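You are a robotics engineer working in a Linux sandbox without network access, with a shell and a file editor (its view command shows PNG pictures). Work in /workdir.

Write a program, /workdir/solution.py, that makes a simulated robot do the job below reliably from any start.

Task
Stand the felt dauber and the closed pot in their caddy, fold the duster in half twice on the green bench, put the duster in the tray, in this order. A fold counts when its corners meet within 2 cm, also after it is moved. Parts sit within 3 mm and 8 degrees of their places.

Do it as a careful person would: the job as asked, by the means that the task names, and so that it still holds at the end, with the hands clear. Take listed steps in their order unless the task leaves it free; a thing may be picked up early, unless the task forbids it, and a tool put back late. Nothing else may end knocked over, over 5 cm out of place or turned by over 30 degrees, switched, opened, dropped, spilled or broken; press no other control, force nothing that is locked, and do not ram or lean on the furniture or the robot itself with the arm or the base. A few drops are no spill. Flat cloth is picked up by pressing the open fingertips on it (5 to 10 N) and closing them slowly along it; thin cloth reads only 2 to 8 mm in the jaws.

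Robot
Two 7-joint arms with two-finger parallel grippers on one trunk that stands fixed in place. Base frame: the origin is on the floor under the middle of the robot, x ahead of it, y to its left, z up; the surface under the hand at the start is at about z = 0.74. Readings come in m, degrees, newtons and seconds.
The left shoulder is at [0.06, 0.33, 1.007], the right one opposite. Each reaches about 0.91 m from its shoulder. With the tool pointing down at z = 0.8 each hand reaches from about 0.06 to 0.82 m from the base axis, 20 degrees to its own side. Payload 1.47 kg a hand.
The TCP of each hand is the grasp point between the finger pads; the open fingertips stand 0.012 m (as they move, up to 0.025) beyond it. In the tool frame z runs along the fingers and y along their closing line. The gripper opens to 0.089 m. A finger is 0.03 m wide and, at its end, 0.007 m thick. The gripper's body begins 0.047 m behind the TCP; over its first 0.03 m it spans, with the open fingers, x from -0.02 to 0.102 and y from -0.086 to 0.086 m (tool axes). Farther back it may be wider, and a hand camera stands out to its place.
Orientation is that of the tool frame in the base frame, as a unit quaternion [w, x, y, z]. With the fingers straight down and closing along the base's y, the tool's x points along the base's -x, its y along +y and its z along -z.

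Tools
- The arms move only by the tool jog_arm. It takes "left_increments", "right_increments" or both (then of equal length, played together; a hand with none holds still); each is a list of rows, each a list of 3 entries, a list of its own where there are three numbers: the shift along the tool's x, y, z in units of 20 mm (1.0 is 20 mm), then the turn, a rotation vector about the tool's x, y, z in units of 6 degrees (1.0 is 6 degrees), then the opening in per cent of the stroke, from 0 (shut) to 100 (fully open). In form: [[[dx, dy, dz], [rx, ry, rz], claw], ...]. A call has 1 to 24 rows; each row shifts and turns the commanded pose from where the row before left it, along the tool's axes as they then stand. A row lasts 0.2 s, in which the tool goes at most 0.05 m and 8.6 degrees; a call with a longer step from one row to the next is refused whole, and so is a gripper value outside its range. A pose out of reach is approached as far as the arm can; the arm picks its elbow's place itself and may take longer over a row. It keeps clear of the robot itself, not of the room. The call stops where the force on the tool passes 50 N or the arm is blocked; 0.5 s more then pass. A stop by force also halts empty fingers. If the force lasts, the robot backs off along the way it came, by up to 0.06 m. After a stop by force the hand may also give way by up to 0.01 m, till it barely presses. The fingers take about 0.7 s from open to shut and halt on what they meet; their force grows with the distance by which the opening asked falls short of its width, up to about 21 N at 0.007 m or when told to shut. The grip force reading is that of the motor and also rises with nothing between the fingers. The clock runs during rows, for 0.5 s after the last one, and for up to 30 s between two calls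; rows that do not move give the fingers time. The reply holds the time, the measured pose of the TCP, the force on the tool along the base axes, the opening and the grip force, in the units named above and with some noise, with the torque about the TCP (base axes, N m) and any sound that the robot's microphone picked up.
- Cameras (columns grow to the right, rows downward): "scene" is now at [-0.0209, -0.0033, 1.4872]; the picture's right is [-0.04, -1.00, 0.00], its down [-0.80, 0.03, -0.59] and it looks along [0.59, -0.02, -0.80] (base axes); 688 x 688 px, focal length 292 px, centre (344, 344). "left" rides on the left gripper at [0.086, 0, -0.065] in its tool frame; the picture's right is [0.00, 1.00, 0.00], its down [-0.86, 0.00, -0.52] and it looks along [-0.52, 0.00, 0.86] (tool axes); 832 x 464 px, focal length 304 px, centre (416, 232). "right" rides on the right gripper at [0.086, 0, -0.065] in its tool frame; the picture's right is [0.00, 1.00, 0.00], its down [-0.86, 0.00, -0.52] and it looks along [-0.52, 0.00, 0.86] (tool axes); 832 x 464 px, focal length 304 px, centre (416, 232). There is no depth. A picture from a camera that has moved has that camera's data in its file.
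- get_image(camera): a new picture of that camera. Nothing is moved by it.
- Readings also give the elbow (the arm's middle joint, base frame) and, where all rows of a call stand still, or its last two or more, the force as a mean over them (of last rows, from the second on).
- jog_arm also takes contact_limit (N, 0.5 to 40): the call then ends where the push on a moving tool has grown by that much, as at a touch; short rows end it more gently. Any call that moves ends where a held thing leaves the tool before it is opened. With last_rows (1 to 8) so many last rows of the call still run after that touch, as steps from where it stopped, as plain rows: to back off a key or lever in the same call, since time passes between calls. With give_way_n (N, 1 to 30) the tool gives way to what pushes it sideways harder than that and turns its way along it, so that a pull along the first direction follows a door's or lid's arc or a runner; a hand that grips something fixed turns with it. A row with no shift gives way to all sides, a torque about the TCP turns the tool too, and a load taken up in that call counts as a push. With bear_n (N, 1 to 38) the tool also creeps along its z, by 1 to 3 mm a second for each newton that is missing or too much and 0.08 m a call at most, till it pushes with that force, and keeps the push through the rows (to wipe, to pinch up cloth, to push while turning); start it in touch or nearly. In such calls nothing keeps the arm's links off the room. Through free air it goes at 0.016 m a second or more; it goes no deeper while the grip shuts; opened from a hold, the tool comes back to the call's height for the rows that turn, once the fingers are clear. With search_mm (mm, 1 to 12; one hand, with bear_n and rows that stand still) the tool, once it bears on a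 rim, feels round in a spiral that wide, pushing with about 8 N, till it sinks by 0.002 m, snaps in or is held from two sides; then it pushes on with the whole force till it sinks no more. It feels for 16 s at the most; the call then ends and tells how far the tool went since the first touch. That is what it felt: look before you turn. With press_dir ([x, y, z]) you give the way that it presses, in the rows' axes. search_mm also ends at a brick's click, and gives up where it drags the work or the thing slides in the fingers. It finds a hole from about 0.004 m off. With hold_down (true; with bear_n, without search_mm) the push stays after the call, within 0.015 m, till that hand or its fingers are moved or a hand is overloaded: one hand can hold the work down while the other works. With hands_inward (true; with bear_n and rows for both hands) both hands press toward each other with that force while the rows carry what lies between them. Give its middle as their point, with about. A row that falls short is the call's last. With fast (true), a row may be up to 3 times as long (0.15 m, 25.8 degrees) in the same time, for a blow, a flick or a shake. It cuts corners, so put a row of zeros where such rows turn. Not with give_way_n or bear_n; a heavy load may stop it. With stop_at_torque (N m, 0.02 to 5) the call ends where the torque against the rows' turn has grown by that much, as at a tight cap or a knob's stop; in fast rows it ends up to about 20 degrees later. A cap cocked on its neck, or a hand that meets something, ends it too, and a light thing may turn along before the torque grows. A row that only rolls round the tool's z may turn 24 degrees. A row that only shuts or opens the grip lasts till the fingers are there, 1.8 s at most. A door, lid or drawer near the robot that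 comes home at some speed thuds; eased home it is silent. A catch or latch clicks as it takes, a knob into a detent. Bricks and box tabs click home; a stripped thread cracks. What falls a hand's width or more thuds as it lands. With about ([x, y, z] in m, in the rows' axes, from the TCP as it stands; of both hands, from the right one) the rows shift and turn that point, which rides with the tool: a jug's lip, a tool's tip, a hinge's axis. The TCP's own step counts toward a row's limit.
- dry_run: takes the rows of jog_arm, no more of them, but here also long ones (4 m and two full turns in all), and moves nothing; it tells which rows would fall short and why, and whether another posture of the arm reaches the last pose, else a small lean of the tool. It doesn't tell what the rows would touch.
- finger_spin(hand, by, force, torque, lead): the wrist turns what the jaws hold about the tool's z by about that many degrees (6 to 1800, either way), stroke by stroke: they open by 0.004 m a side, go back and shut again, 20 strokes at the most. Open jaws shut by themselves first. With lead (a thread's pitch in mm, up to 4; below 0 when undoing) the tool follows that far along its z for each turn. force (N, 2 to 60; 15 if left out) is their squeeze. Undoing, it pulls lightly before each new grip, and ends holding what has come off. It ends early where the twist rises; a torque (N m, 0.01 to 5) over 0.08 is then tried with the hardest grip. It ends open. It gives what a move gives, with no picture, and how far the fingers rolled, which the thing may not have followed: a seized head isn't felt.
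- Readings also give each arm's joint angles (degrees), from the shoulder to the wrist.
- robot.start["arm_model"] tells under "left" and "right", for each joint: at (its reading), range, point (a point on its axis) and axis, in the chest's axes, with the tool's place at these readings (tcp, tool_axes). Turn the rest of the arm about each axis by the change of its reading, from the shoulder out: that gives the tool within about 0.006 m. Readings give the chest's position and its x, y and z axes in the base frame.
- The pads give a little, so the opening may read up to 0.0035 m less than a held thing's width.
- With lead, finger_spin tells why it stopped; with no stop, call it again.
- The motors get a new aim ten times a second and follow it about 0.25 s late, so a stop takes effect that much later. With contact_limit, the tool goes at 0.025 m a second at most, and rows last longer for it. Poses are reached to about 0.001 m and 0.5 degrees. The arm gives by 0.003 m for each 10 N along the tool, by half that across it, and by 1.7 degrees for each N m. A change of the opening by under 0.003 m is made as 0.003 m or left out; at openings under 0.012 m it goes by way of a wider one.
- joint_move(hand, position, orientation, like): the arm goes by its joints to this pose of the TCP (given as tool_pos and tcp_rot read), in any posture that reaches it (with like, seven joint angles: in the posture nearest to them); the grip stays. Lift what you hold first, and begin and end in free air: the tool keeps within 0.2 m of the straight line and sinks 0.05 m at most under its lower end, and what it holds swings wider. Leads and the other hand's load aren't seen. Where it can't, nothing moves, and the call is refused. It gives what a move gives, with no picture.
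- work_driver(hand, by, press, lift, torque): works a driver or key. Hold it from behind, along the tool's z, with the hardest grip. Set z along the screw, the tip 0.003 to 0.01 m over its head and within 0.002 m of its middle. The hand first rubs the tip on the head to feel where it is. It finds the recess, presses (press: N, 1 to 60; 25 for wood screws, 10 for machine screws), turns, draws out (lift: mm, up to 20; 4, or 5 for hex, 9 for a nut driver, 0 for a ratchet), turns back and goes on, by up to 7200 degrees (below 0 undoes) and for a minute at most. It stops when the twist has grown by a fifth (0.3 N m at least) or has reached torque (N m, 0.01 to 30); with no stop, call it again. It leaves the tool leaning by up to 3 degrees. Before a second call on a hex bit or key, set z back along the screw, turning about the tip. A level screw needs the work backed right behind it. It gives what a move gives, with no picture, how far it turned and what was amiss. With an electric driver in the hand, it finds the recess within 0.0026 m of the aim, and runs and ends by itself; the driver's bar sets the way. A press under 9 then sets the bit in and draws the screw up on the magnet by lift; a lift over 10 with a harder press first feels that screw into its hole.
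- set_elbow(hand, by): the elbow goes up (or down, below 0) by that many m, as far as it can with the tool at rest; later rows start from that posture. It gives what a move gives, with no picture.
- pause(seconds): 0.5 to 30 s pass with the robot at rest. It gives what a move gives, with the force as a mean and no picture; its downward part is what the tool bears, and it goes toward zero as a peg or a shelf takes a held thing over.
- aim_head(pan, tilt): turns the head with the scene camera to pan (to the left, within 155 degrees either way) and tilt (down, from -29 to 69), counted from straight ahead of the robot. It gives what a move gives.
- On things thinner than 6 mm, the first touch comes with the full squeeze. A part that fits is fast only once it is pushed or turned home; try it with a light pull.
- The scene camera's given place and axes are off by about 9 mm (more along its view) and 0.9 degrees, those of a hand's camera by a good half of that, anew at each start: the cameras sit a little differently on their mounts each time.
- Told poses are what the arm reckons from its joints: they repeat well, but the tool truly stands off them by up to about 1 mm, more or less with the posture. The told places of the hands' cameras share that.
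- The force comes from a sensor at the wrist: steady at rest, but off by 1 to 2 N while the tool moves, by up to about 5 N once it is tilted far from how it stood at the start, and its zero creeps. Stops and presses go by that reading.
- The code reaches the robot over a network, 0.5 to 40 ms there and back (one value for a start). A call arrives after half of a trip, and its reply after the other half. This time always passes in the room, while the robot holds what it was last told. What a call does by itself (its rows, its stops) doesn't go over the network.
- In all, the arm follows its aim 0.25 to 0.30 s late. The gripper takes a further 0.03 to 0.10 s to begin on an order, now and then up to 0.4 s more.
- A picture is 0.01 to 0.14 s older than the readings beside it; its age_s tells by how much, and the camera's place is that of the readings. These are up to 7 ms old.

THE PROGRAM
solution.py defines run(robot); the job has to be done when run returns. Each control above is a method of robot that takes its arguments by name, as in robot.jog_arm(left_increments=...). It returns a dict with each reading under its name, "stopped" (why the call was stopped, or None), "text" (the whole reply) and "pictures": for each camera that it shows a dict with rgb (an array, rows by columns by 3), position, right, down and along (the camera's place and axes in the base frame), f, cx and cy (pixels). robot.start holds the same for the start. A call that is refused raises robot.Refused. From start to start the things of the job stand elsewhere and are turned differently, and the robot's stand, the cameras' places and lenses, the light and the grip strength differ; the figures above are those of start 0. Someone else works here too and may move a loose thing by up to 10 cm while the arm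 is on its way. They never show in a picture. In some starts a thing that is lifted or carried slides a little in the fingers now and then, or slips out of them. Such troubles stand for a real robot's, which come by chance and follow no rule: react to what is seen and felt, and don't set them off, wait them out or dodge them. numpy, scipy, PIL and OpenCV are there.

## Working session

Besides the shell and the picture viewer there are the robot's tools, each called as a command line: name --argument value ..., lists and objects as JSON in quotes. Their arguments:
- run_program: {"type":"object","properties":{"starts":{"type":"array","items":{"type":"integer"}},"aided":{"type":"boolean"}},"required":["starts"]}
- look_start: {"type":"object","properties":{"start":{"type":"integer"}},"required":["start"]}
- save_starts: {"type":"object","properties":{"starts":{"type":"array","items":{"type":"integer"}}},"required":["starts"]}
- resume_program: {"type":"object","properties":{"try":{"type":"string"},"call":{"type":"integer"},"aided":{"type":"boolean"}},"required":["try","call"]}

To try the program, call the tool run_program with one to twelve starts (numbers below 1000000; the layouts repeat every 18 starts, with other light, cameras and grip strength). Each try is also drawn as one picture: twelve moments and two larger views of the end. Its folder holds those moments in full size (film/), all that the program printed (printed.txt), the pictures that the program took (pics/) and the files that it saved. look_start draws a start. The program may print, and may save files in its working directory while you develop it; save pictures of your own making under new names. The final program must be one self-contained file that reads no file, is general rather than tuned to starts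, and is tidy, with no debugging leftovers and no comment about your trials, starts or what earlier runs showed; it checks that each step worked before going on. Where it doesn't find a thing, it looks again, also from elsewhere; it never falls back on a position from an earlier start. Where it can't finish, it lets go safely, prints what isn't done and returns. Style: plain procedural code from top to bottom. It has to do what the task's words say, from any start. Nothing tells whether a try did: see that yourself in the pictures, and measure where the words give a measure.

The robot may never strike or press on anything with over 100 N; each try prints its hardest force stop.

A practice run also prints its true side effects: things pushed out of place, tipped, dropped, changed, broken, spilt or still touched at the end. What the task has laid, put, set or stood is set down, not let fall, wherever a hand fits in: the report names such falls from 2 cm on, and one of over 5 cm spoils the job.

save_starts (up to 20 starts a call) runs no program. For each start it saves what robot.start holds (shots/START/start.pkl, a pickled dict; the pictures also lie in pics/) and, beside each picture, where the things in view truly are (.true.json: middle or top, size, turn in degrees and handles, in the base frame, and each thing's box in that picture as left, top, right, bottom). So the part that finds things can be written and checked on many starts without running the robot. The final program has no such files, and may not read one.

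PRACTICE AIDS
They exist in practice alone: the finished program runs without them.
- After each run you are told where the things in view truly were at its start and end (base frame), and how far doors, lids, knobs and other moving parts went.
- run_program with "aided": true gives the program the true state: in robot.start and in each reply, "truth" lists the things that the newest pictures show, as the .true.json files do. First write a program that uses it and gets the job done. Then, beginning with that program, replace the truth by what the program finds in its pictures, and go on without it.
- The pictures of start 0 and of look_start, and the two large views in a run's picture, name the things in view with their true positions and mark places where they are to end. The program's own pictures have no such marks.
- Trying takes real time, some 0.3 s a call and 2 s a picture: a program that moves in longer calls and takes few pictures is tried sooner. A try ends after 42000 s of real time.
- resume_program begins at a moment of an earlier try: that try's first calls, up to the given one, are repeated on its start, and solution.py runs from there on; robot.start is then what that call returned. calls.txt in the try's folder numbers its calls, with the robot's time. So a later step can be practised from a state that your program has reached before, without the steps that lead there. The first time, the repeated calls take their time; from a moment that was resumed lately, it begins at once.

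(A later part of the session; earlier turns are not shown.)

View /workdir/dev/dust0.png

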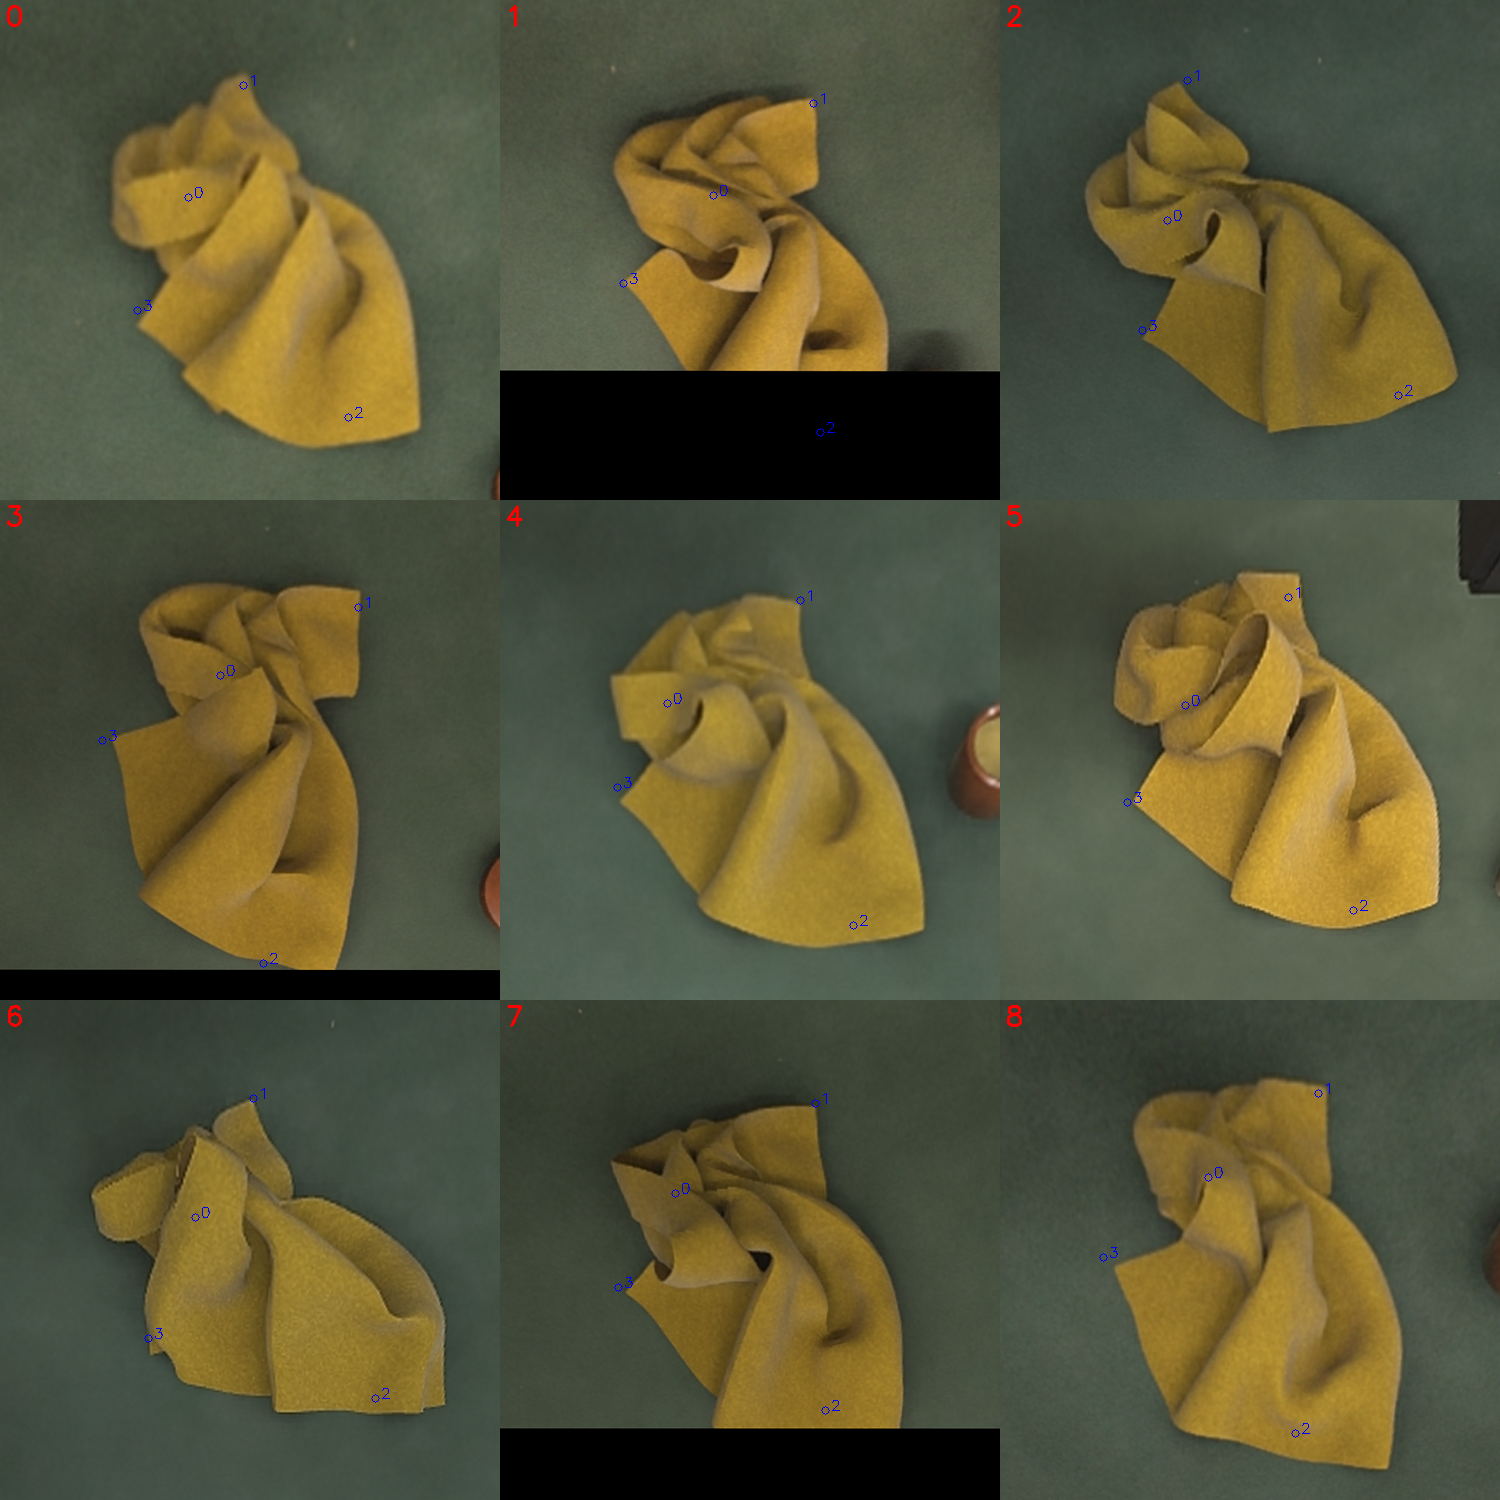

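View /workdir/dev/dust1.png

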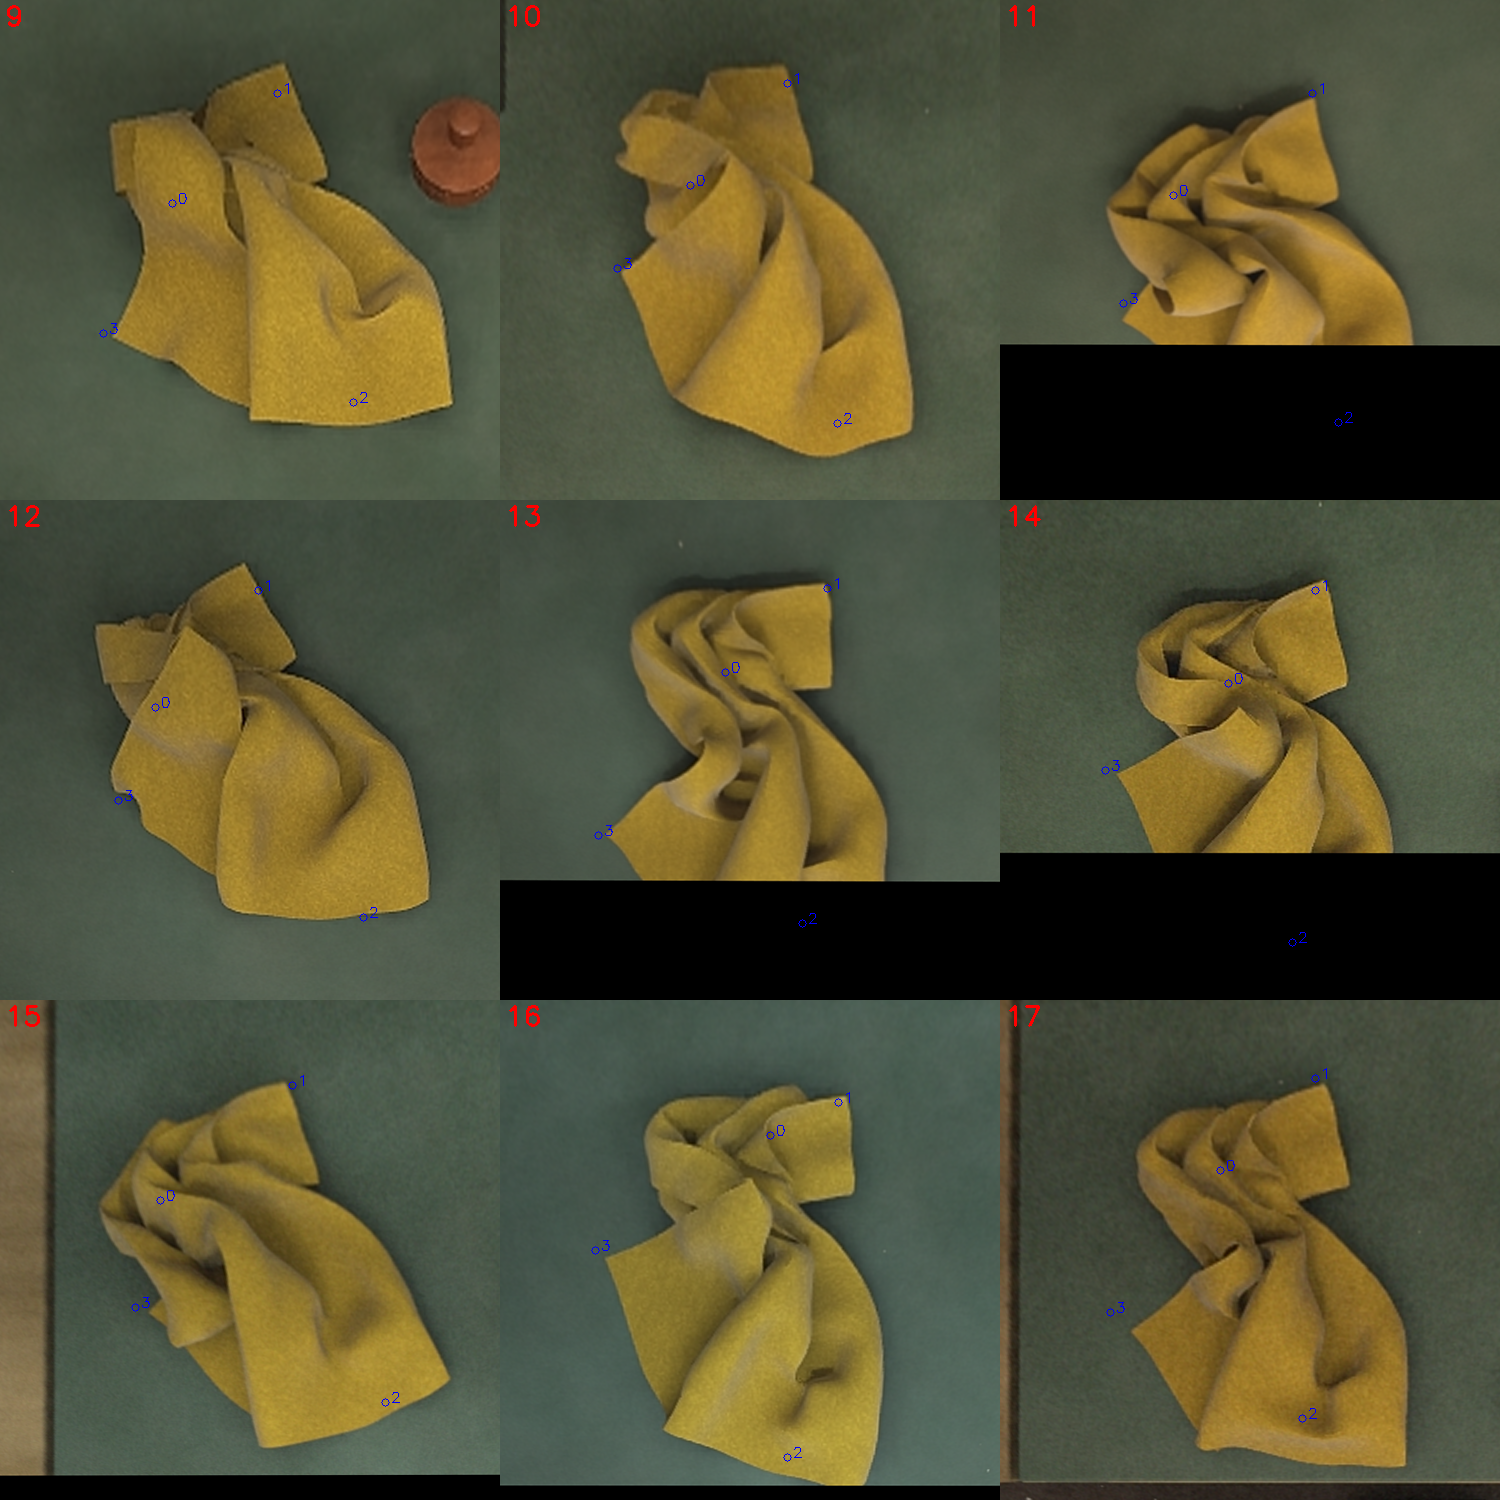

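```bash
cd /workdir; cat > dev/base.py <<'E'
import time, pickle
import numpy as np, cv2
from scipy.spatial.transform import Rotation as Rot

S = {}

def note(r):
    S['r'] = r
    return r

def pos(h): return np.array(S['r'][h + '_tool_pos'], float)
def rot(h):
    w, x, y, z = S['r'][h + '_tcp_rot']
    return Rot.from_quat([x, y, z, w]).as_matrix()
def width(h): return S['r'][h + '_grip_width']
def force(h): return np.array(S['r'][h + '_force'])

def down(yaw=0., pitch=0., roll=0.):
    """Fingers down; yaw about base z; pitch>0 tips the fingers away from the camera side (forward at yaw 0)."""
    R0 = np.array([[-1., 0, 0], [0, 1, 0], [0, 0, -1]])
    return Rot.from_euler('ZYX', [yaw, -pitch, roll], degrees=True).as_matrix() @ R0

def rows_for(h, poses):
    p, R = pos(h), rot(h)
    rows = []
    for q, Q, g in poses:
        rows.append([(R.T @ (q - p) / 0.02).tolist(), (np.degrees(Rot.from_matrix(R.T @ Q).as_rotvec()) / 6).tolist(), float(g)])
        p, R = q, Q
    return rows

def line(p, R, q, Q, g, n):
    rv = Rot.from_matrix(R.T @ Q).as_rotvec()
    return [(p + (q - p) * k / n, R @ Rot.from_rotvec(rv * k / n).as_matrix(), g) for k in range(1, n + 1)]

def steps(p, R, q, Q, step=0.04):
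    a = np.degrees(np.linalg.norm(Rot.from_matrix(R.T @ Q).as_rotvec()))
    return max(1, int(np.ceil(max(np.linalg.norm(q - p) / step, a / 8.0))))

G = {'left': 100., 'right': 100.}
def play(paths, **kw):
    n = max(len(v) for v in paths.values())
    for k in range(0, n, 24):
        args = {h + '_increments': rows_for(h, v[k:k + 24]) for h, v in paths.items()}
        note(S['robot'].jog_arm(**args, **kw))
        if S['r']['stopped']: break
    for h, v in paths.items(): G[h] = v[-1][2]
    return S['r']

def move(h, q=None, Q=None, g=None, step=0.04, hold=0, **kw):
    p, R = pos(h), rot(h)
    q = p if q is None else np.array(q, float)
    Q = R if Q is None else Q
    g = G[h] if g is None else g
    path = line(p, R, q, Q, g, steps(p, R, q, Q, step))
    return play({h: path + [path[-1]] * hold}, **kw)

def move2(a, b, step=0.04, hold=0, **kw):
    t = {}
    for h, (q, Q, g) in (('left', a), ('right', b)):
        t[h] = (pos(h), rot(h), pos(h) if q is None else np.array(q, float), rot(h) if Q is None else Q, G[h] if g is None else g)
    n = max(steps(*v[:4], step) for v in t.values())
    P = {h: line(*v, n) for h, v in t.items()}
    return play({h: v + [v[-1]] * hold for h, v in P.items()}, **kw)

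def shot(c):
    r = note(S['robot'].get_image(camera=c))
    return r['pictures'][c]

def truth(name, r=None):
    t = (r or S['r']).get('truth')
    if isinstance(t, dict): t = t.get('things', t)
    for x in t or []:
        if x['name'] == name: return x
E
cat > dev/e1.py <<'E'
def run(robot):
    S['robot']=robot; note(robot.start)
    print(type(robot.start['truth']), str(robot.start['truth'])[:300])
    T={n:truth(n) for n in ['caddy','turned pot','turned lid','felt dauber','duster','tray']}
    print(T)
    t0=time.time()
    lid=np.array(T['turned lid']['centre']); pot=np.array(T['turned pot']['centre']); cad=np.array(T['caddy']['centre']); dau=np.array(T['felt dauber']['centre'])
    r=move('left',[0.35,0.35,1.05],down())
    print(time.time()-t0, r['text'], list(r.keys()), list(r['pictures'].keys()))
    for q,Q in [([cad[0]-0.03,cad[1],0.86],down(0,-20)),([pot[0]-0.02,pot[1],0.84],down(0,0)),([lid[0]-0.02,lid[1],0.83],down(0,0)),([lid[0]+0.05,lid[1]-0.07,0.84],down(0,0)),([dau[0]-0.02,dau[1],0.85],down(0,0))]:
        r=move('right',q,Q)
        print(time.time()-t0,q,r['right_tool_pos'],r['right_tcp_rot'],r['stopped'],r['time'],list(r['pictures'].keys()))
        p=shot('right'); print(time.time()-t0, S['r']['time'],S['r']['right_tool_pos'])
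    print(robot.dry_run(right_increments=[[[0,0,-3],[0,0,30],100]])['text'])
    move('right',[0.45,-0.1,0.9],down(0))
    move('right',[0.45,-0.1,0.9],down(180-1))
    print(S['r']['text'])
    move('right',[0.50,-0.13,0.82],down(179,30))
    print(S['r']['text'])
    shot('right')
    move('right',[0.50,-0.13,0.95],down(179,0))
E
cat dev/base.py dev/e1.py > solution.py
```

```text
(no output)
```

run_program --starts '[0]' --aided true

```text
start 0: the program crashed; ended at 4 s after 3 calls; force stops 0; side effects: none; picture: runs/002_start0/film.png
truly, at the start (base frame, m): caddy middle [0.496, -0.263, 0.748], turned -86.0 degrees; turned pot middle [0.501, -0.103, 0.759], turned -87.0 degrees; turned lid middle [0.41, -0.083, 0.756], turned -51.0 degrees; felt dauber middle [0.403, -0.231, 0.767], turned -127.0 degrees; duster middle [0.547, 0.089, 0.759], its own corners [[0.579, 0.126, 0.743], [0.646, 0.093, 0.761], [0.447, 0.03, 0.741], [0.511, 0.157, 0.744]], 25% lying open; green bench top [0.69, -0.37, 0.74], turned 180.0 degrees; tray top [0.69, -0.236, 0.745], turned -115.0 degrees; maple pillar middle [0.462, -0.423, 0.822], turned -90.0 degrees; red candle middle [0.408, -0.423, 0.78], turned -90.0 degrees; maple pillar middle [0.462, -0.471, 0.822], turned -90.0 degrees; red candle middle [0.408, -0.471, 0.78], turned -90.0 degrees; maple pillar middle [0.462, -0.519, 0.822], turned -90.0 degrees; red candle middle [0.408, -0.519, 0.78], turned -90.0 degrees; pillar rack middle [0.435, -0.495, 0.752], turned -90.0 degrees; maple pillar middle [0.462, -0.567, 0.822], turned -90.0 degrees; red candle middle [0.408, -0.567, 0.78], turned -90.0 degrees
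truly, at the end (base frame, m): caddy middle [0.496, -0.263, 0.748], turned -86.0 degrees; turned pot middle [0.501, -0.103, 0.759], turned -87.0 degrees; turned lid middle [0.41, -0.083, 0.756], turned -51.0 degrees; felt dauber middle [0.403, -0.231, 0.767], turned -127.0 degrees; duster middle [0.547, 0.089, 0.759], its own corners [[0.579, 0.126, 0.743], [0.646, 0.093, 0.761], [0.447, 0.03, 0.741], [0.511, 0.157, 0.744]], 25% lying open; green bench top [0.69, -0.37, 0.74], turned 180.0 degrees; tray top [0.69, -0.236, 0.745], turned -115.0 degrees; maple pillar middle [0.462, -0.423, 0.822], turned -90.0 degrees; red candle middle [0.408, -0.423, 0.78], turned -90.0 degrees; maple pillar middle [0.462, -0.471, 0.822], turned -90.0 degrees; red candle middle [0.408, -0.471, 0.78], turned -90.0 degrees; tray middle [0.69, -0.236, 0.755], turned -115.0 degrees; pillar rack middle [0.435, -0.495, 0.752], turned -90.0 degrees; maple pillar middle [0.462, -0.519, 0.822], turned -90.0 degrees; red candle middle [0.408, -0.519, 0.78], turned -90.0 degrees; vane wheel middle [0.628, -0.48, 0.763], turned -90.0 degrees
truly, parts that move: postal carton right bottom flap turns from 90 (shut) to 0 (open) degrees: -0 at the start, -0 to -0 on the way, -0 at the end
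1, -0.083, 0.756], 'size': [0.056, 0.056, 0.032], 'yaw': -51.0, 'tilt': 0, 'foot_top_z': [0.74, 0.772]}, 'felt dauber': {'name': 'felt dauber', 'centre': [0.403, -0.231, 0.767], 'size': [0.024, 0.024, 0.054], 'yaw': -127.0, 'tilt': 0, 'foot_top_z': [0.74, 0.794]}, 'duster': {'name': 'duster', 'centre': [0.547, 0.089, 0.759], 'corners': [[0.445, -0.008, 0.752], [0.646, 0.093, 0.761], [0.577, 0.172, 0.741], [0.438, 0.052, 0.741]], 'top_z': 0.816, 'own_corners': [[0.579, 0.126, 0.743], [0.646, 0.093, 0.761], [0.447, 0.03, 0.741], [0.511, 0.157, 0.744]], 'lies_open': 0.25}, 'tray': {'name': 'tray', 'top': [0.69, -0.236, 0.745], 'size': [0.2, 0.2], 'yaw': -115.0}}
1.4396634101867676 time: 2.8
left_tool_pos: [0.3501, 0.3499, 1.0495]
left_tcp_rot: [0.0, 0.0, 1.0, 0.0]
left_force: [-0.1, 0.1, -0.2]
left_torque: [0.0, -0.02, -0.01]
left_grip_width: 0.0888
left_grip_force: 0.1
left_joint angles: [31.0, -42.1, -24.5, 135.4, -16.2, 84.3, -166.0]
left_elbow: [-0.0671, 0.4311, 1.2572]
right_tool_pos: [0.39, -0.2492, 1.0622]
right_tcp_rot: [0.0, 0.001, 1.0, 0.0]
right_force: [0.0, -0.1, 0.1]
right_torque: [0.02, 0.0, 0.0]
right_grip_width: 0.0888
right_grip_force: 0.0
right_joint angles: [74.2, -41.5, -42.4, 125.5, -26.6, 87.8, -139.1]
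right_elbow: [0.0489, -0.4981, 1.2519]
left joints allow a turn about the tool's z of: [80.0, -360.0]
chest position: [0.0, 0.0001, 1.0069]
chest axes: [[1.0, 0.0, 0.0], [0.0, 1.0, 0.0], [0.0, 0.0, 1.0]]
head pan, tilt: [-2.3, 53.5] ['stopped', 'text', 'time', 'left_tool_pos', 'left_tcp_rot', 'left_force', 'left_torque', 'left_grip_width', 'left_grip_force', 'left_joint angles', 'left_elbow', 'right_tool_pos', 'right_tcp_rot', 'right_force', 'right_torque', 'right_grip_width', 'right_grip_force', 'right_joint angles', 'right_elbow', "left joints allow a turn about the tool's z of", 'chest position', 'chest axes', 'head pan, tilt', 'truth', 'pictures'] []
2.3944296836853027 [np.float64(0.46599999999999997), np.float64(-0.263), 0.86] [0.4671, -0.2632, 0.8597] [-0.174, 0.001, 0.985, 0.002] None 4.5 []
Traceback (most recent call last):
  File "solution.py", line 86, in run
    p=shot('right'); print(time.time()-t0, S['r']['time'],S['r']['right_tool_pos'])
                                           ~~~~~~^^^^^^^^
KeyError: 'time'
```

```bash
cd /workdir; python3 - <<'E'
s=open('dev/base.py').read()
s=s.replace("""    r = note(S['robot'].get_image(camera=c))
""","""    r = S['robot'].get_image(camera=c)
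    S['img'] = r
""")
open('dev/base.py','w').write(s)
s=open('dev/e1.py').read()
s=s.replace("print(time.time()-t0, S['r']['time'],S['r']['right_tool_pos'])","print(time.time()-t0, S['img'].keys(), S['img']['text'])")
open('dev/e1.py','w').write(s)
E
cat dev/base.py dev/e1.py > solution.py; ls runs/002_start0 runs/002_start0/*; cat runs/002_start0/calls.txt
```

```text
runs/002_start0/calls.txt
runs/002_start0/film.png
runs/002_start0/printed.txt
runs/002_start0/solution.py

runs/002_start0:
calls.txt
film
film.png
pics
printed.txt
solution.py

runs/002_start0/film:
00_0s.png
01_0s.png
02_0s.png
03_0s.png
04_0s.png
05_0s.png
06_4s.png
07_4s.png
08_4s.png
09_4s.png
10_4s.png
11_4s.png

runs/002_start0/pics:
000_left.json
000_left.png
000_right.json
000_right.png
000_scene.json
000_scene.png
003_right.json
003_right.png
1 2.8 s jog_arm
2 4.5 s jog_arm
3 4.5 s get_image
```

run_program --starts '[0]' --aided true

```text
start 0: the program ran to its end; ended at 15 s after 17 calls; force stops 0; side effects: none; picture: runs/003_start0/film.png
truly, at the start (base frame, m): caddy middle [0.496, -0.263, 0.748], turned -86.0 degrees; turned pot middle [0.501, -0.103, 0.759], turned -87.0 degrees; turned lid middle [0.41, -0.083, 0.756], turned -51.0 degrees; felt dauber middle [0.403, -0.231, 0.767], turned -127.0 degrees; duster middle [0.547, 0.089, 0.759], its own corners [[0.579, 0.126, 0.743], [0.646, 0.093, 0.761], [0.447, 0.03, 0.741], [0.511, 0.157, 0.744]], 25% lying open; green bench top [0.69, -0.37, 0.74], turned 180.0 degrees; tray top [0.69, -0.236, 0.745], turned -115.0 degrees; maple pillar middle [0.462, -0.423, 0.822], turned -90.0 degrees; red candle middle [0.408, -0.423, 0.78], turned -90.0 degrees; maple pillar middle [0.462, -0.471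, 0.822], turned -90.0 degrees; red candle middle [0.408, -0.471, 0.78], turned -90.0 degrees; maple pillar middle [0.462, -0.519, 0.822], turned -90.0 degrees; red candle middle [0.408, -0.519, 0.78], turned -90.0 degrees; pillar rack middle [0.435, -0.495, 0.752], turned -90.0 degrees; maple pillar middle [0.462, -0.567, 0.822], turned -90.0 degrees; red candle middle [0.408, -0.567, 0.78], turned -90.0 degrees
truly, at the end (base frame, m): caddy middle [0.496, -0.263, 0.748], turned -86.0 degrees; turned pot middle [0.501, -0.103, 0.759], turned -87.0 degrees; turned lid middle [0.41, -0.083, 0.756], turned -51.0 degrees; felt dauber middle [0.403, -0.231, 0.767], turned -127.0 degrees; duster middle [0.547, 0.089, 0.759], its own corners [[0.579, 0.126, 0.743], [0.646, 0.093, 0.761], [0.447, 0.03, 0.741], [0.511, 0.157, 0.744]], 25% lying open; green bench top [0.69, -0.37, 0.74], turned 180.0 degrees; tray top [0.69, -0.236, 0.745], turned -115.0 degrees; tray middle [0.69, -0.236, 0.755], turned -115.0 degrees; maple pillar middle [0.462, -0.423, 0.822], turned -90.0 degrees; red tape gun middle [0.554, 0.4, 0.769], turned 0.0 degrees; maple pillar middle [0.462, -0.471, 0.822], turned -90.0 degrees; postal carton right bottom flap middle [0.445, 0.57, 0.744], turned to -0.0 degrees (shut 90.0, open 0.0); postal carton back bottom flap middle [0.441, 0.6, 0.751], turned to 0.0 degrees (shut 90.0, open 0.0); postal carton right wall middle [0.53, 0.57, 0.744], turned to 2.0 degrees (shut 90.0, open 0.0); pillar rack middle [0.435, -0.495, 0.752], turned -90.0 degrees; maple pillar middle [0.462, -0.519, 0.822], turned -90.0 degrees
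truly, parts that move: postal carton right bottom flap turns from 90 (shut) to 0 (open) degrees: -0 at the start, -0 to -0 on the way, -0 at the end; postal carton back bottom flap turns from 90 (shut) to 0 (open) degrees: 0 at the start, 0 to 0 on the way, 0 at the end; postal carton right wall turns from 90 (shut) to 0 (open) degrees: 2 at the start, 2 to 2 on the way, 2 at the end
8, 0.8303] [0.003, -0.002, 1.0, -0.001] None 6.5 []
4.796658754348755 dict_keys(['stopped', 'text', 'taken', 'truth', 'pictures']) taken
5.469744920730591 [np.float64(0.45999999999999996), np.float64(-0.15300000000000002), 0.84] [0.4602, -0.1535, 0.8392] [-0.003, 0.0, 1.0, 0.003] None 7.6 []
5.8337178230285645 dict_keys(['stopped', 'text', 'taken', 'truth', 'pictures']) taken
6.496464967727661 [np.float64(0.383), np.float64(-0.231), 0.85] [0.3822, -0.2296, 0.85] [0.003, 0.0, 1.0, 0.0] None 8.7 []
6.885004043579102 dict_keys(['stopped', 'text', 'taken', 'truth', 'pictures']) taken
every row is in reach
time: 13.1
left_tool_pos: [0.3501, 0.3501, 1.0496]
left_tcp_rot: [0.0, 0.0, 1.0, 0.0]
left_force: [-0.1, -0.1, 0.1]
left_torque: [0.02, -0.02, 0.0]
left_grip_width: 0.0888
left_grip_force: 0.0
left_joint angles: [31.0, -42.1, -24.5, 135.4, -16.2, 84.3, -166.0]
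left_elbow: [-0.0669, 0.432, 1.2561]
right_tool_pos: [0.4505, -0.1003, 0.8986]
right_tcp_rot: [0.0, -0.632, 0.775, 0.001]
right_force: [-0.3, 0.0, 0.1]
right_torque: [0.0, -0.02, 0.0]
right_grip_width: 0.0888
right_grip_force: 0.1
right_joint angles: [147.9, -106.5, -58.8, 119.4, -90.1, 124.8, -175.6]
right_elbow: [0.3281, -0.4448, 0.9499]
right hand out of reach, approached as far as the arm can: row 11 (row 11: joint 7 at its end (1 is at the shoulder); short by 0.0 m and 7.0 degrees)
right joints allow a turn about the tool's z of: [350.0, 0.0]
chest position: [0.0, 0.0001, 1.0069]
chest axes: [[1.0, 0.0, 0.0], [0.0, 1.0, 0.0], [0.0, 0.0, 1.0]]
head pan, tilt: [-2.3, 53.5]
time: 13.8
left_tool_pos: [0.35, 0.3502, 1.0496]
left_tcp_rot: [0.0, 0.0, 1.0, 0.0]
left_force: [0.1, 0.0, -0.2]
left_torque: [0.0, 0.01, 0.0]
left_grip_width: 0.0888
left_grip_force: 0.1
left_joint angles: [31.0, -42.1, -24.5, 135.4, -16.2, 84.3, -166.0]
left_elbow: [-0.0669, 0.432, 1.2561]
right_tool_pos: [0.4501, -0.1001, 0.8989]
right_tcp_rot: [-0.001, -0.632, 0.775, -0.001]
right_force: [-0.3, 0.1, 0.0]
right_torque: [-0.02, -0.03, 0.0]
right_grip_width: 0.0888
right_grip_force: 0.0
right_joint angles: [148.0, -106.3, -58.9, 119.4, -90.0, 124.8, -175.5]
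right_elbow: [0.3291, -0.445, 0.951]
right hand out of reach, approached as far as the arm can: row 1 (row 1: joint 7 at its end (1 is at the shoulder); short by 0.007 m and 8.0 degrees)
right joints allow a turn about the tool's z of: [350.0, 0.0]
chest position: [0.0, 0.0001, 1.0069]
chest axes: [[1.0, 0.0, 0.0], [0.0, 1.0, 0.0], [0.0, 0.0, 1.0]]
head pan, tilt: [-2.3, 53.5]
```

```bash
cd /workdir; ls runs/003_start0/pics; head -60 runs/003_start0/printed.txt | cut -c1-250 | tail -22; python3 -c "
import cv2,glob,numpy as np
f=sorted(glob.glob('runs/003_start0/pics/*right.png'))[1:]
ims=[cv2.imread(x) for x in f]
cv2.imwrite('dev/v.png',np.vstack([np.hstack(ims[k:k+2]) for k in (0,2,4)]))"
```

```text
000_left.json
000_left.png
000_right.json
000_right.png
000_scene.json
000_scene.png
003_right.json
003_right.png
006_right.json
006_right.png
008_right.json
008_right.png
010_right.json
010_right.png
012_right.json
012_right.png
018_right.json
018_right.png
left_torque: [0.02, -0.02, 0.0]
left_grip_width: 0.0888
left_grip_force: 0.0
left_joint angles: [31.0, -42.1, -24.5, 135.4, -16.2, 84.3, -166.0]
left_elbow: [-0.0669, 0.432, 1.2561]
right_tool_pos: [0.4505, -0.1003, 0.8986]
right_tcp_rot: [0.0, -0.632, 0.775, 0.001]
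right_force: [-0.3, 0.0, 0.1]
right_torque: [0.0, -0.02, 0.0]
right_grip_width: 0.0888
right_grip_force: 0.1
right_joint angles: [147.9, -106.5, -58.8, 119.4, -90.1, 124.8, -175.6]
right_elbow: [0.3281, -0.4448, 0.9499]
right hand out of reach, approached as far as the arm can: row 11 (row 11: joint 7 at its end (1 is at the shoulder); short by 0.0 m and 7.0 degrees)
right joints allow a turn about the tool's z of: [350.0, 0.0]
chest position: [0.0, 0.0001, 1.0069]
chest axes: [[1.0, 0.0, 0.0], [0.0, 1.0, 0.0], [0.0, 0.0, 1.0]]
head pan, tilt: [-2.3, 53.5]
time: 13.8
left_tool_pos: [0.35, 0.3502, 1.0496]
left_tcp_rot: [0.0, 0.0, 1.0, 0.0]
left_force: [0.1, 0.0, -0.2]
```

View /workdir/dev/v.png

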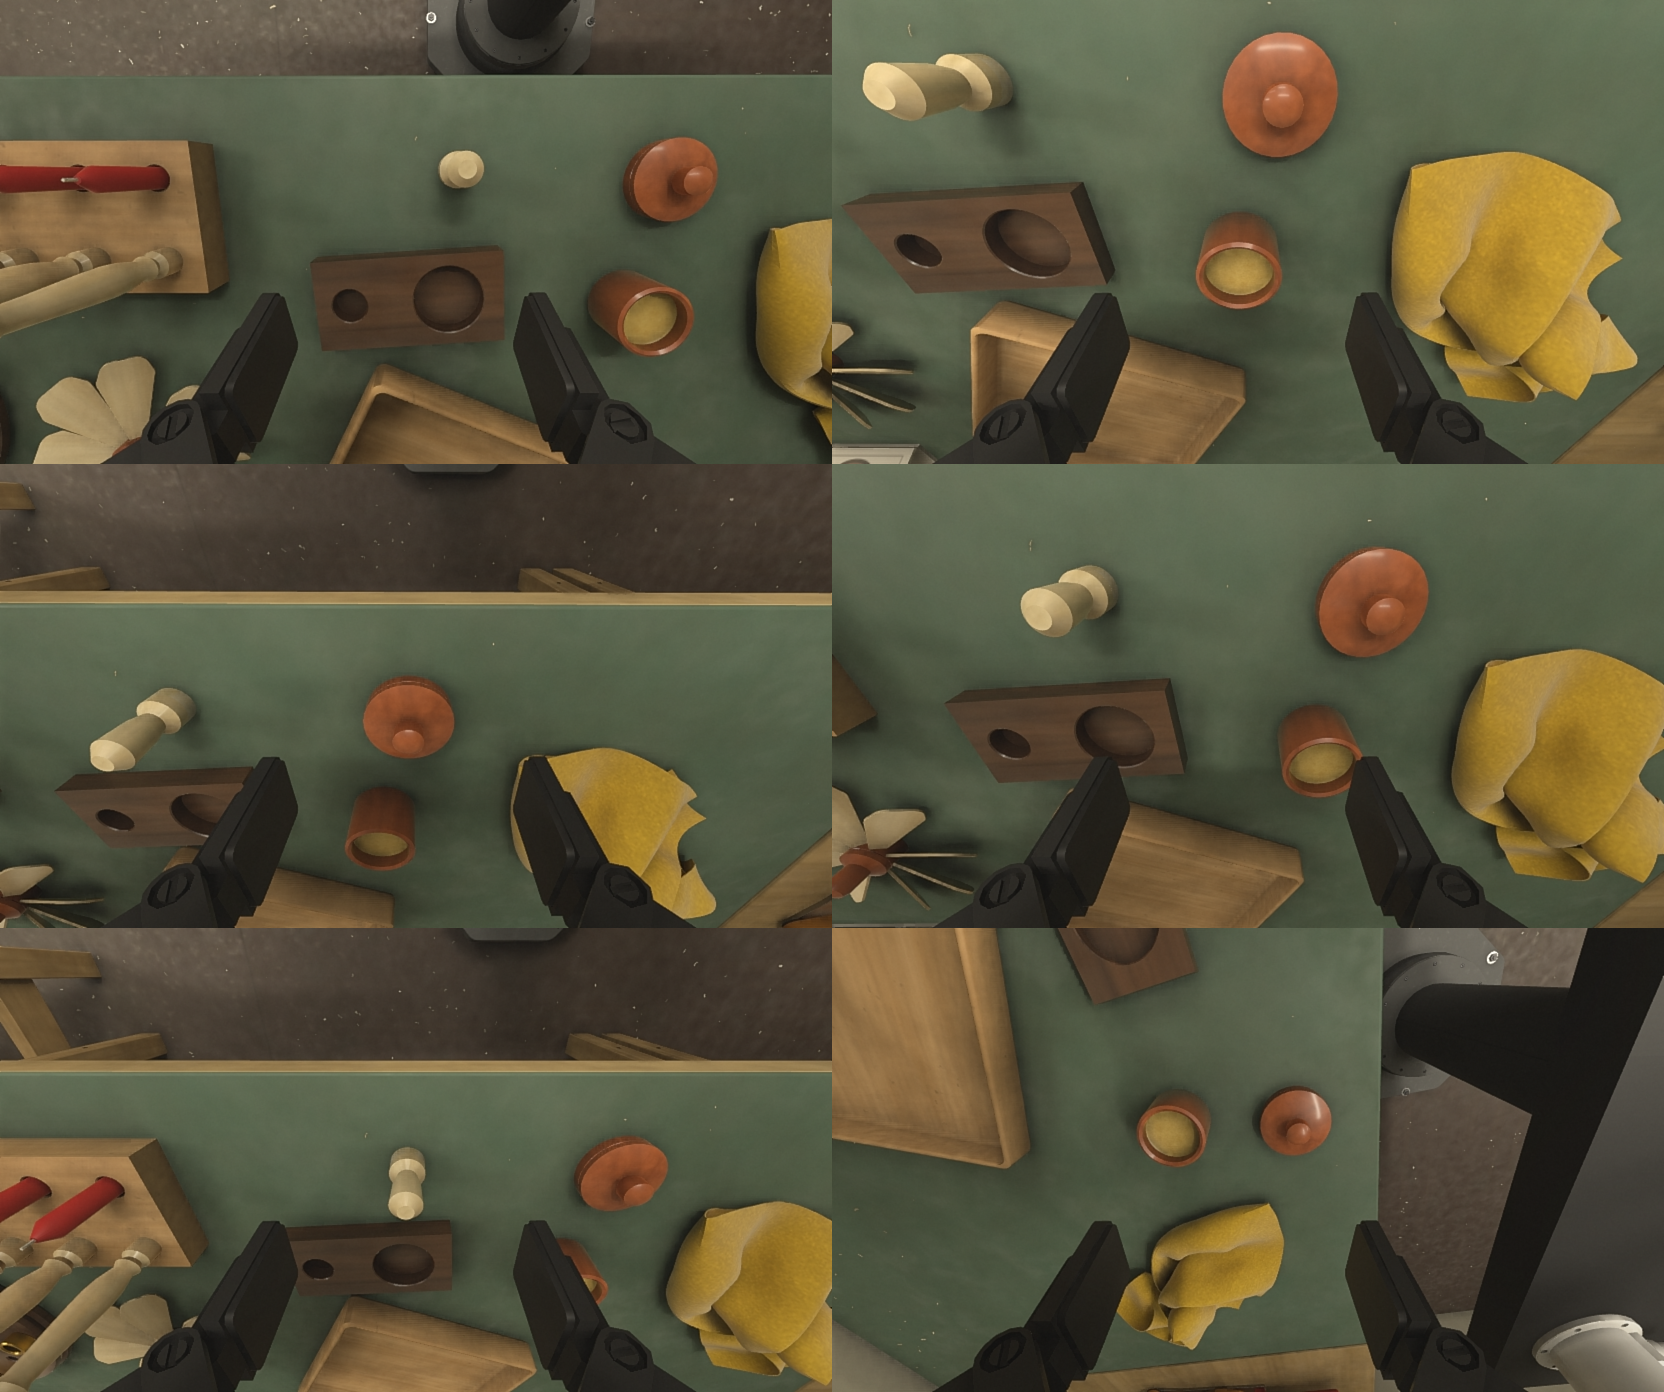

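View /workdir/runs/003_start0/film.png

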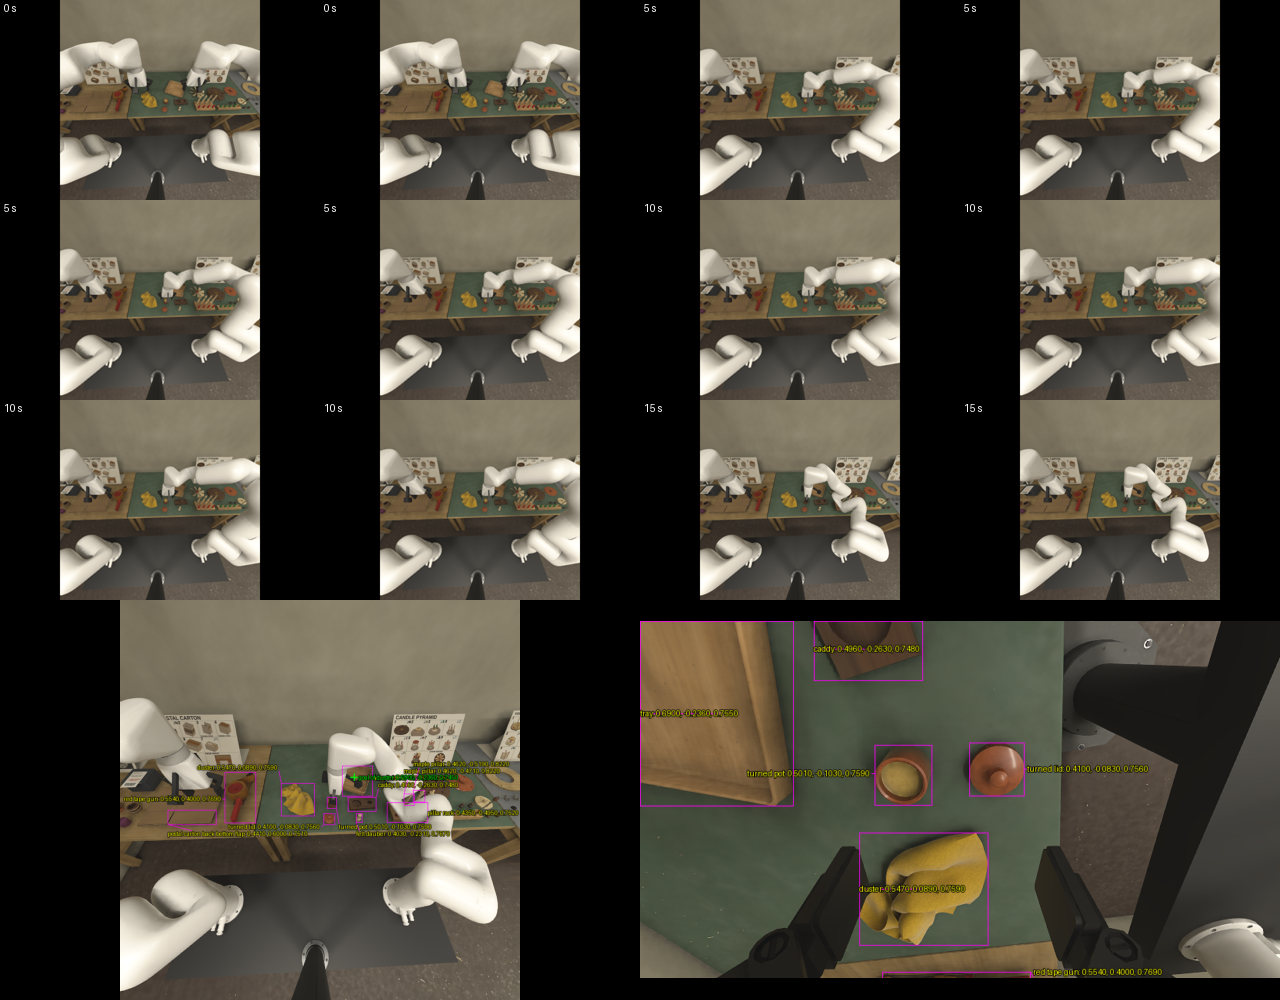

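```bash
cd /workdir; cat >> dev/base.py <<'E'

def look_at(cam, tgt, yaw=None):
    """Tool pose that puts the hand camera at cam, looking at tgt."""
    d = np.array(tgt, float) - np.array(cam, float)
    if yaw is None: yaw = np.degrees(np.arctan2(d[1], d[0]))
    tilt = np.degrees(np.arctan2(d[0] * np.cos(np.radians(yaw)) + d[1] * np.sin(np.radians(yaw)), -d[2]))
    R = down(yaw, tilt - 31.2)
    return np.array(cam) - R @ np.array([0.086, 0, -0.065]), R

def brief(tag=''):
    r = S['r']
    print(tag, 't', r['time'], 'L', r['left_tool_pos'], r['left_force'], r['left_grip_width'], r['left_grip_force'], '| R', r['right_tool_pos'], r['right_force'], r['right_grip_width'], r['right_grip_force'], r['stopped'])
    d = truth('duster')
    if d: print('     ', d['own_corners'], d['lies_open'], d['top_z'])

def pinch(h, xy, yaw, g0=50, z=0.74, n=8, bear=7):
    move(h, [xy[0], xy[1], z + 0.10], down(yaw), g0)
    move(h, [xy[0], xy[1], z + 0.035], down(yaw), g0); brief('above')
    move(h, [xy[0], xy[1], z + 0.005], down(yaw), g0, step=0.005, contact_limit=3); brief('touch')
    p, R = pos(h), rot(h)
    play({h: [(p, R, g0)] * 2 + [(p, R, g0 * (1 - k / n)) for k in range(1, n + 1)] + [(p, R, 0)] * 2}, bear_n=bear); brief('pinched')
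    print(S['r']['text'].split('right_elbow')[1][:600])
E
cat > dev/e2.py <<'E'
def run(robot):
    S['robot']=robot; note(robot.start)
    d=truth('duster'); C=np.array(d['own_corners'])
    q,Q=look_at([0.3,0.0,0.95],[0.47,0.3,0.74],yaw=30)
    move('right',q,Q); brief()
    c=C[3][:2]; u=np.array(d['centre'][:2])-c; u/=np.linalg.norm(u)
    u=np.array([-0.35,-0.93])
    xy=c+0.025*u
    yaw=np.degrees(np.arctan2(u[1],u[0]))+90
    print(yaw)
    pinch('left',xy,yaw,50)
    shot('left'); shot('right')
    move('left',pos('left')+[0,0,0.05],step=0.01); brief('lift')
    shot('left'); shot('right')
    move('left',[0.5,0.25,1.0],step=0.02); brief('lift')
    shot('left'); shot('right'); shot('scene')
    move('left',[0.5,0.25,1.25],down(0),step=0.02); brief('lift')
    q,Q=look_at([0.3,-0.15,1.1],[0.5,0.25,1.0],yaw=40)
    move('right',q,Q); brief()
    note(robot.aim_head(pan=25,tilt=45))
    for y in (0,60,120,180):
        move('left',None,down(y)); note(robot.pause(seconds=1)); brief(y)
        shot('right'); shot('scene')
    shot('left')
E
cat dev/base.py dev/e2.py > solution.py; cat > dev/mont.py <<'E'
import cv2,glob,sys,numpy as np,os
def mont(files,cols=3,w=560,out='/workdir/dev/v.png'):
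    ims=[]
    for f in files:
        im=cv2.imread(f); s=w/im.shape[1]; im=cv2.resize(im,None,fx=s,fy=s,interpolation=cv2.INTER_AREA)
        cv2.putText(im,os.path.basename(f)[:-4],(4,18),0,0.6,(0,0,255),2); ims.append(im)
    rows=[]
    for k in range(0,len(ims),cols):
        r=ims[k:k+cols]; H=max(i.shape[0] for i in r)
        r=[cv2.copyMakeBorder(i,0,H-i.shape[0],0,w-i.shape[1],0) for i in r]+[np.zeros((H,w,3),np.uint8)]*(cols-len(r))
        rows.append(np.hstack(r))
    cv2.imwrite(out,np.vstack(rows))
if __name__=='__main__':
    cols=int(sys.argv[1]); w=int(sys.argv[2]); mont(sys.argv[3:],cols,w)
E
```

```text
(no output)
```

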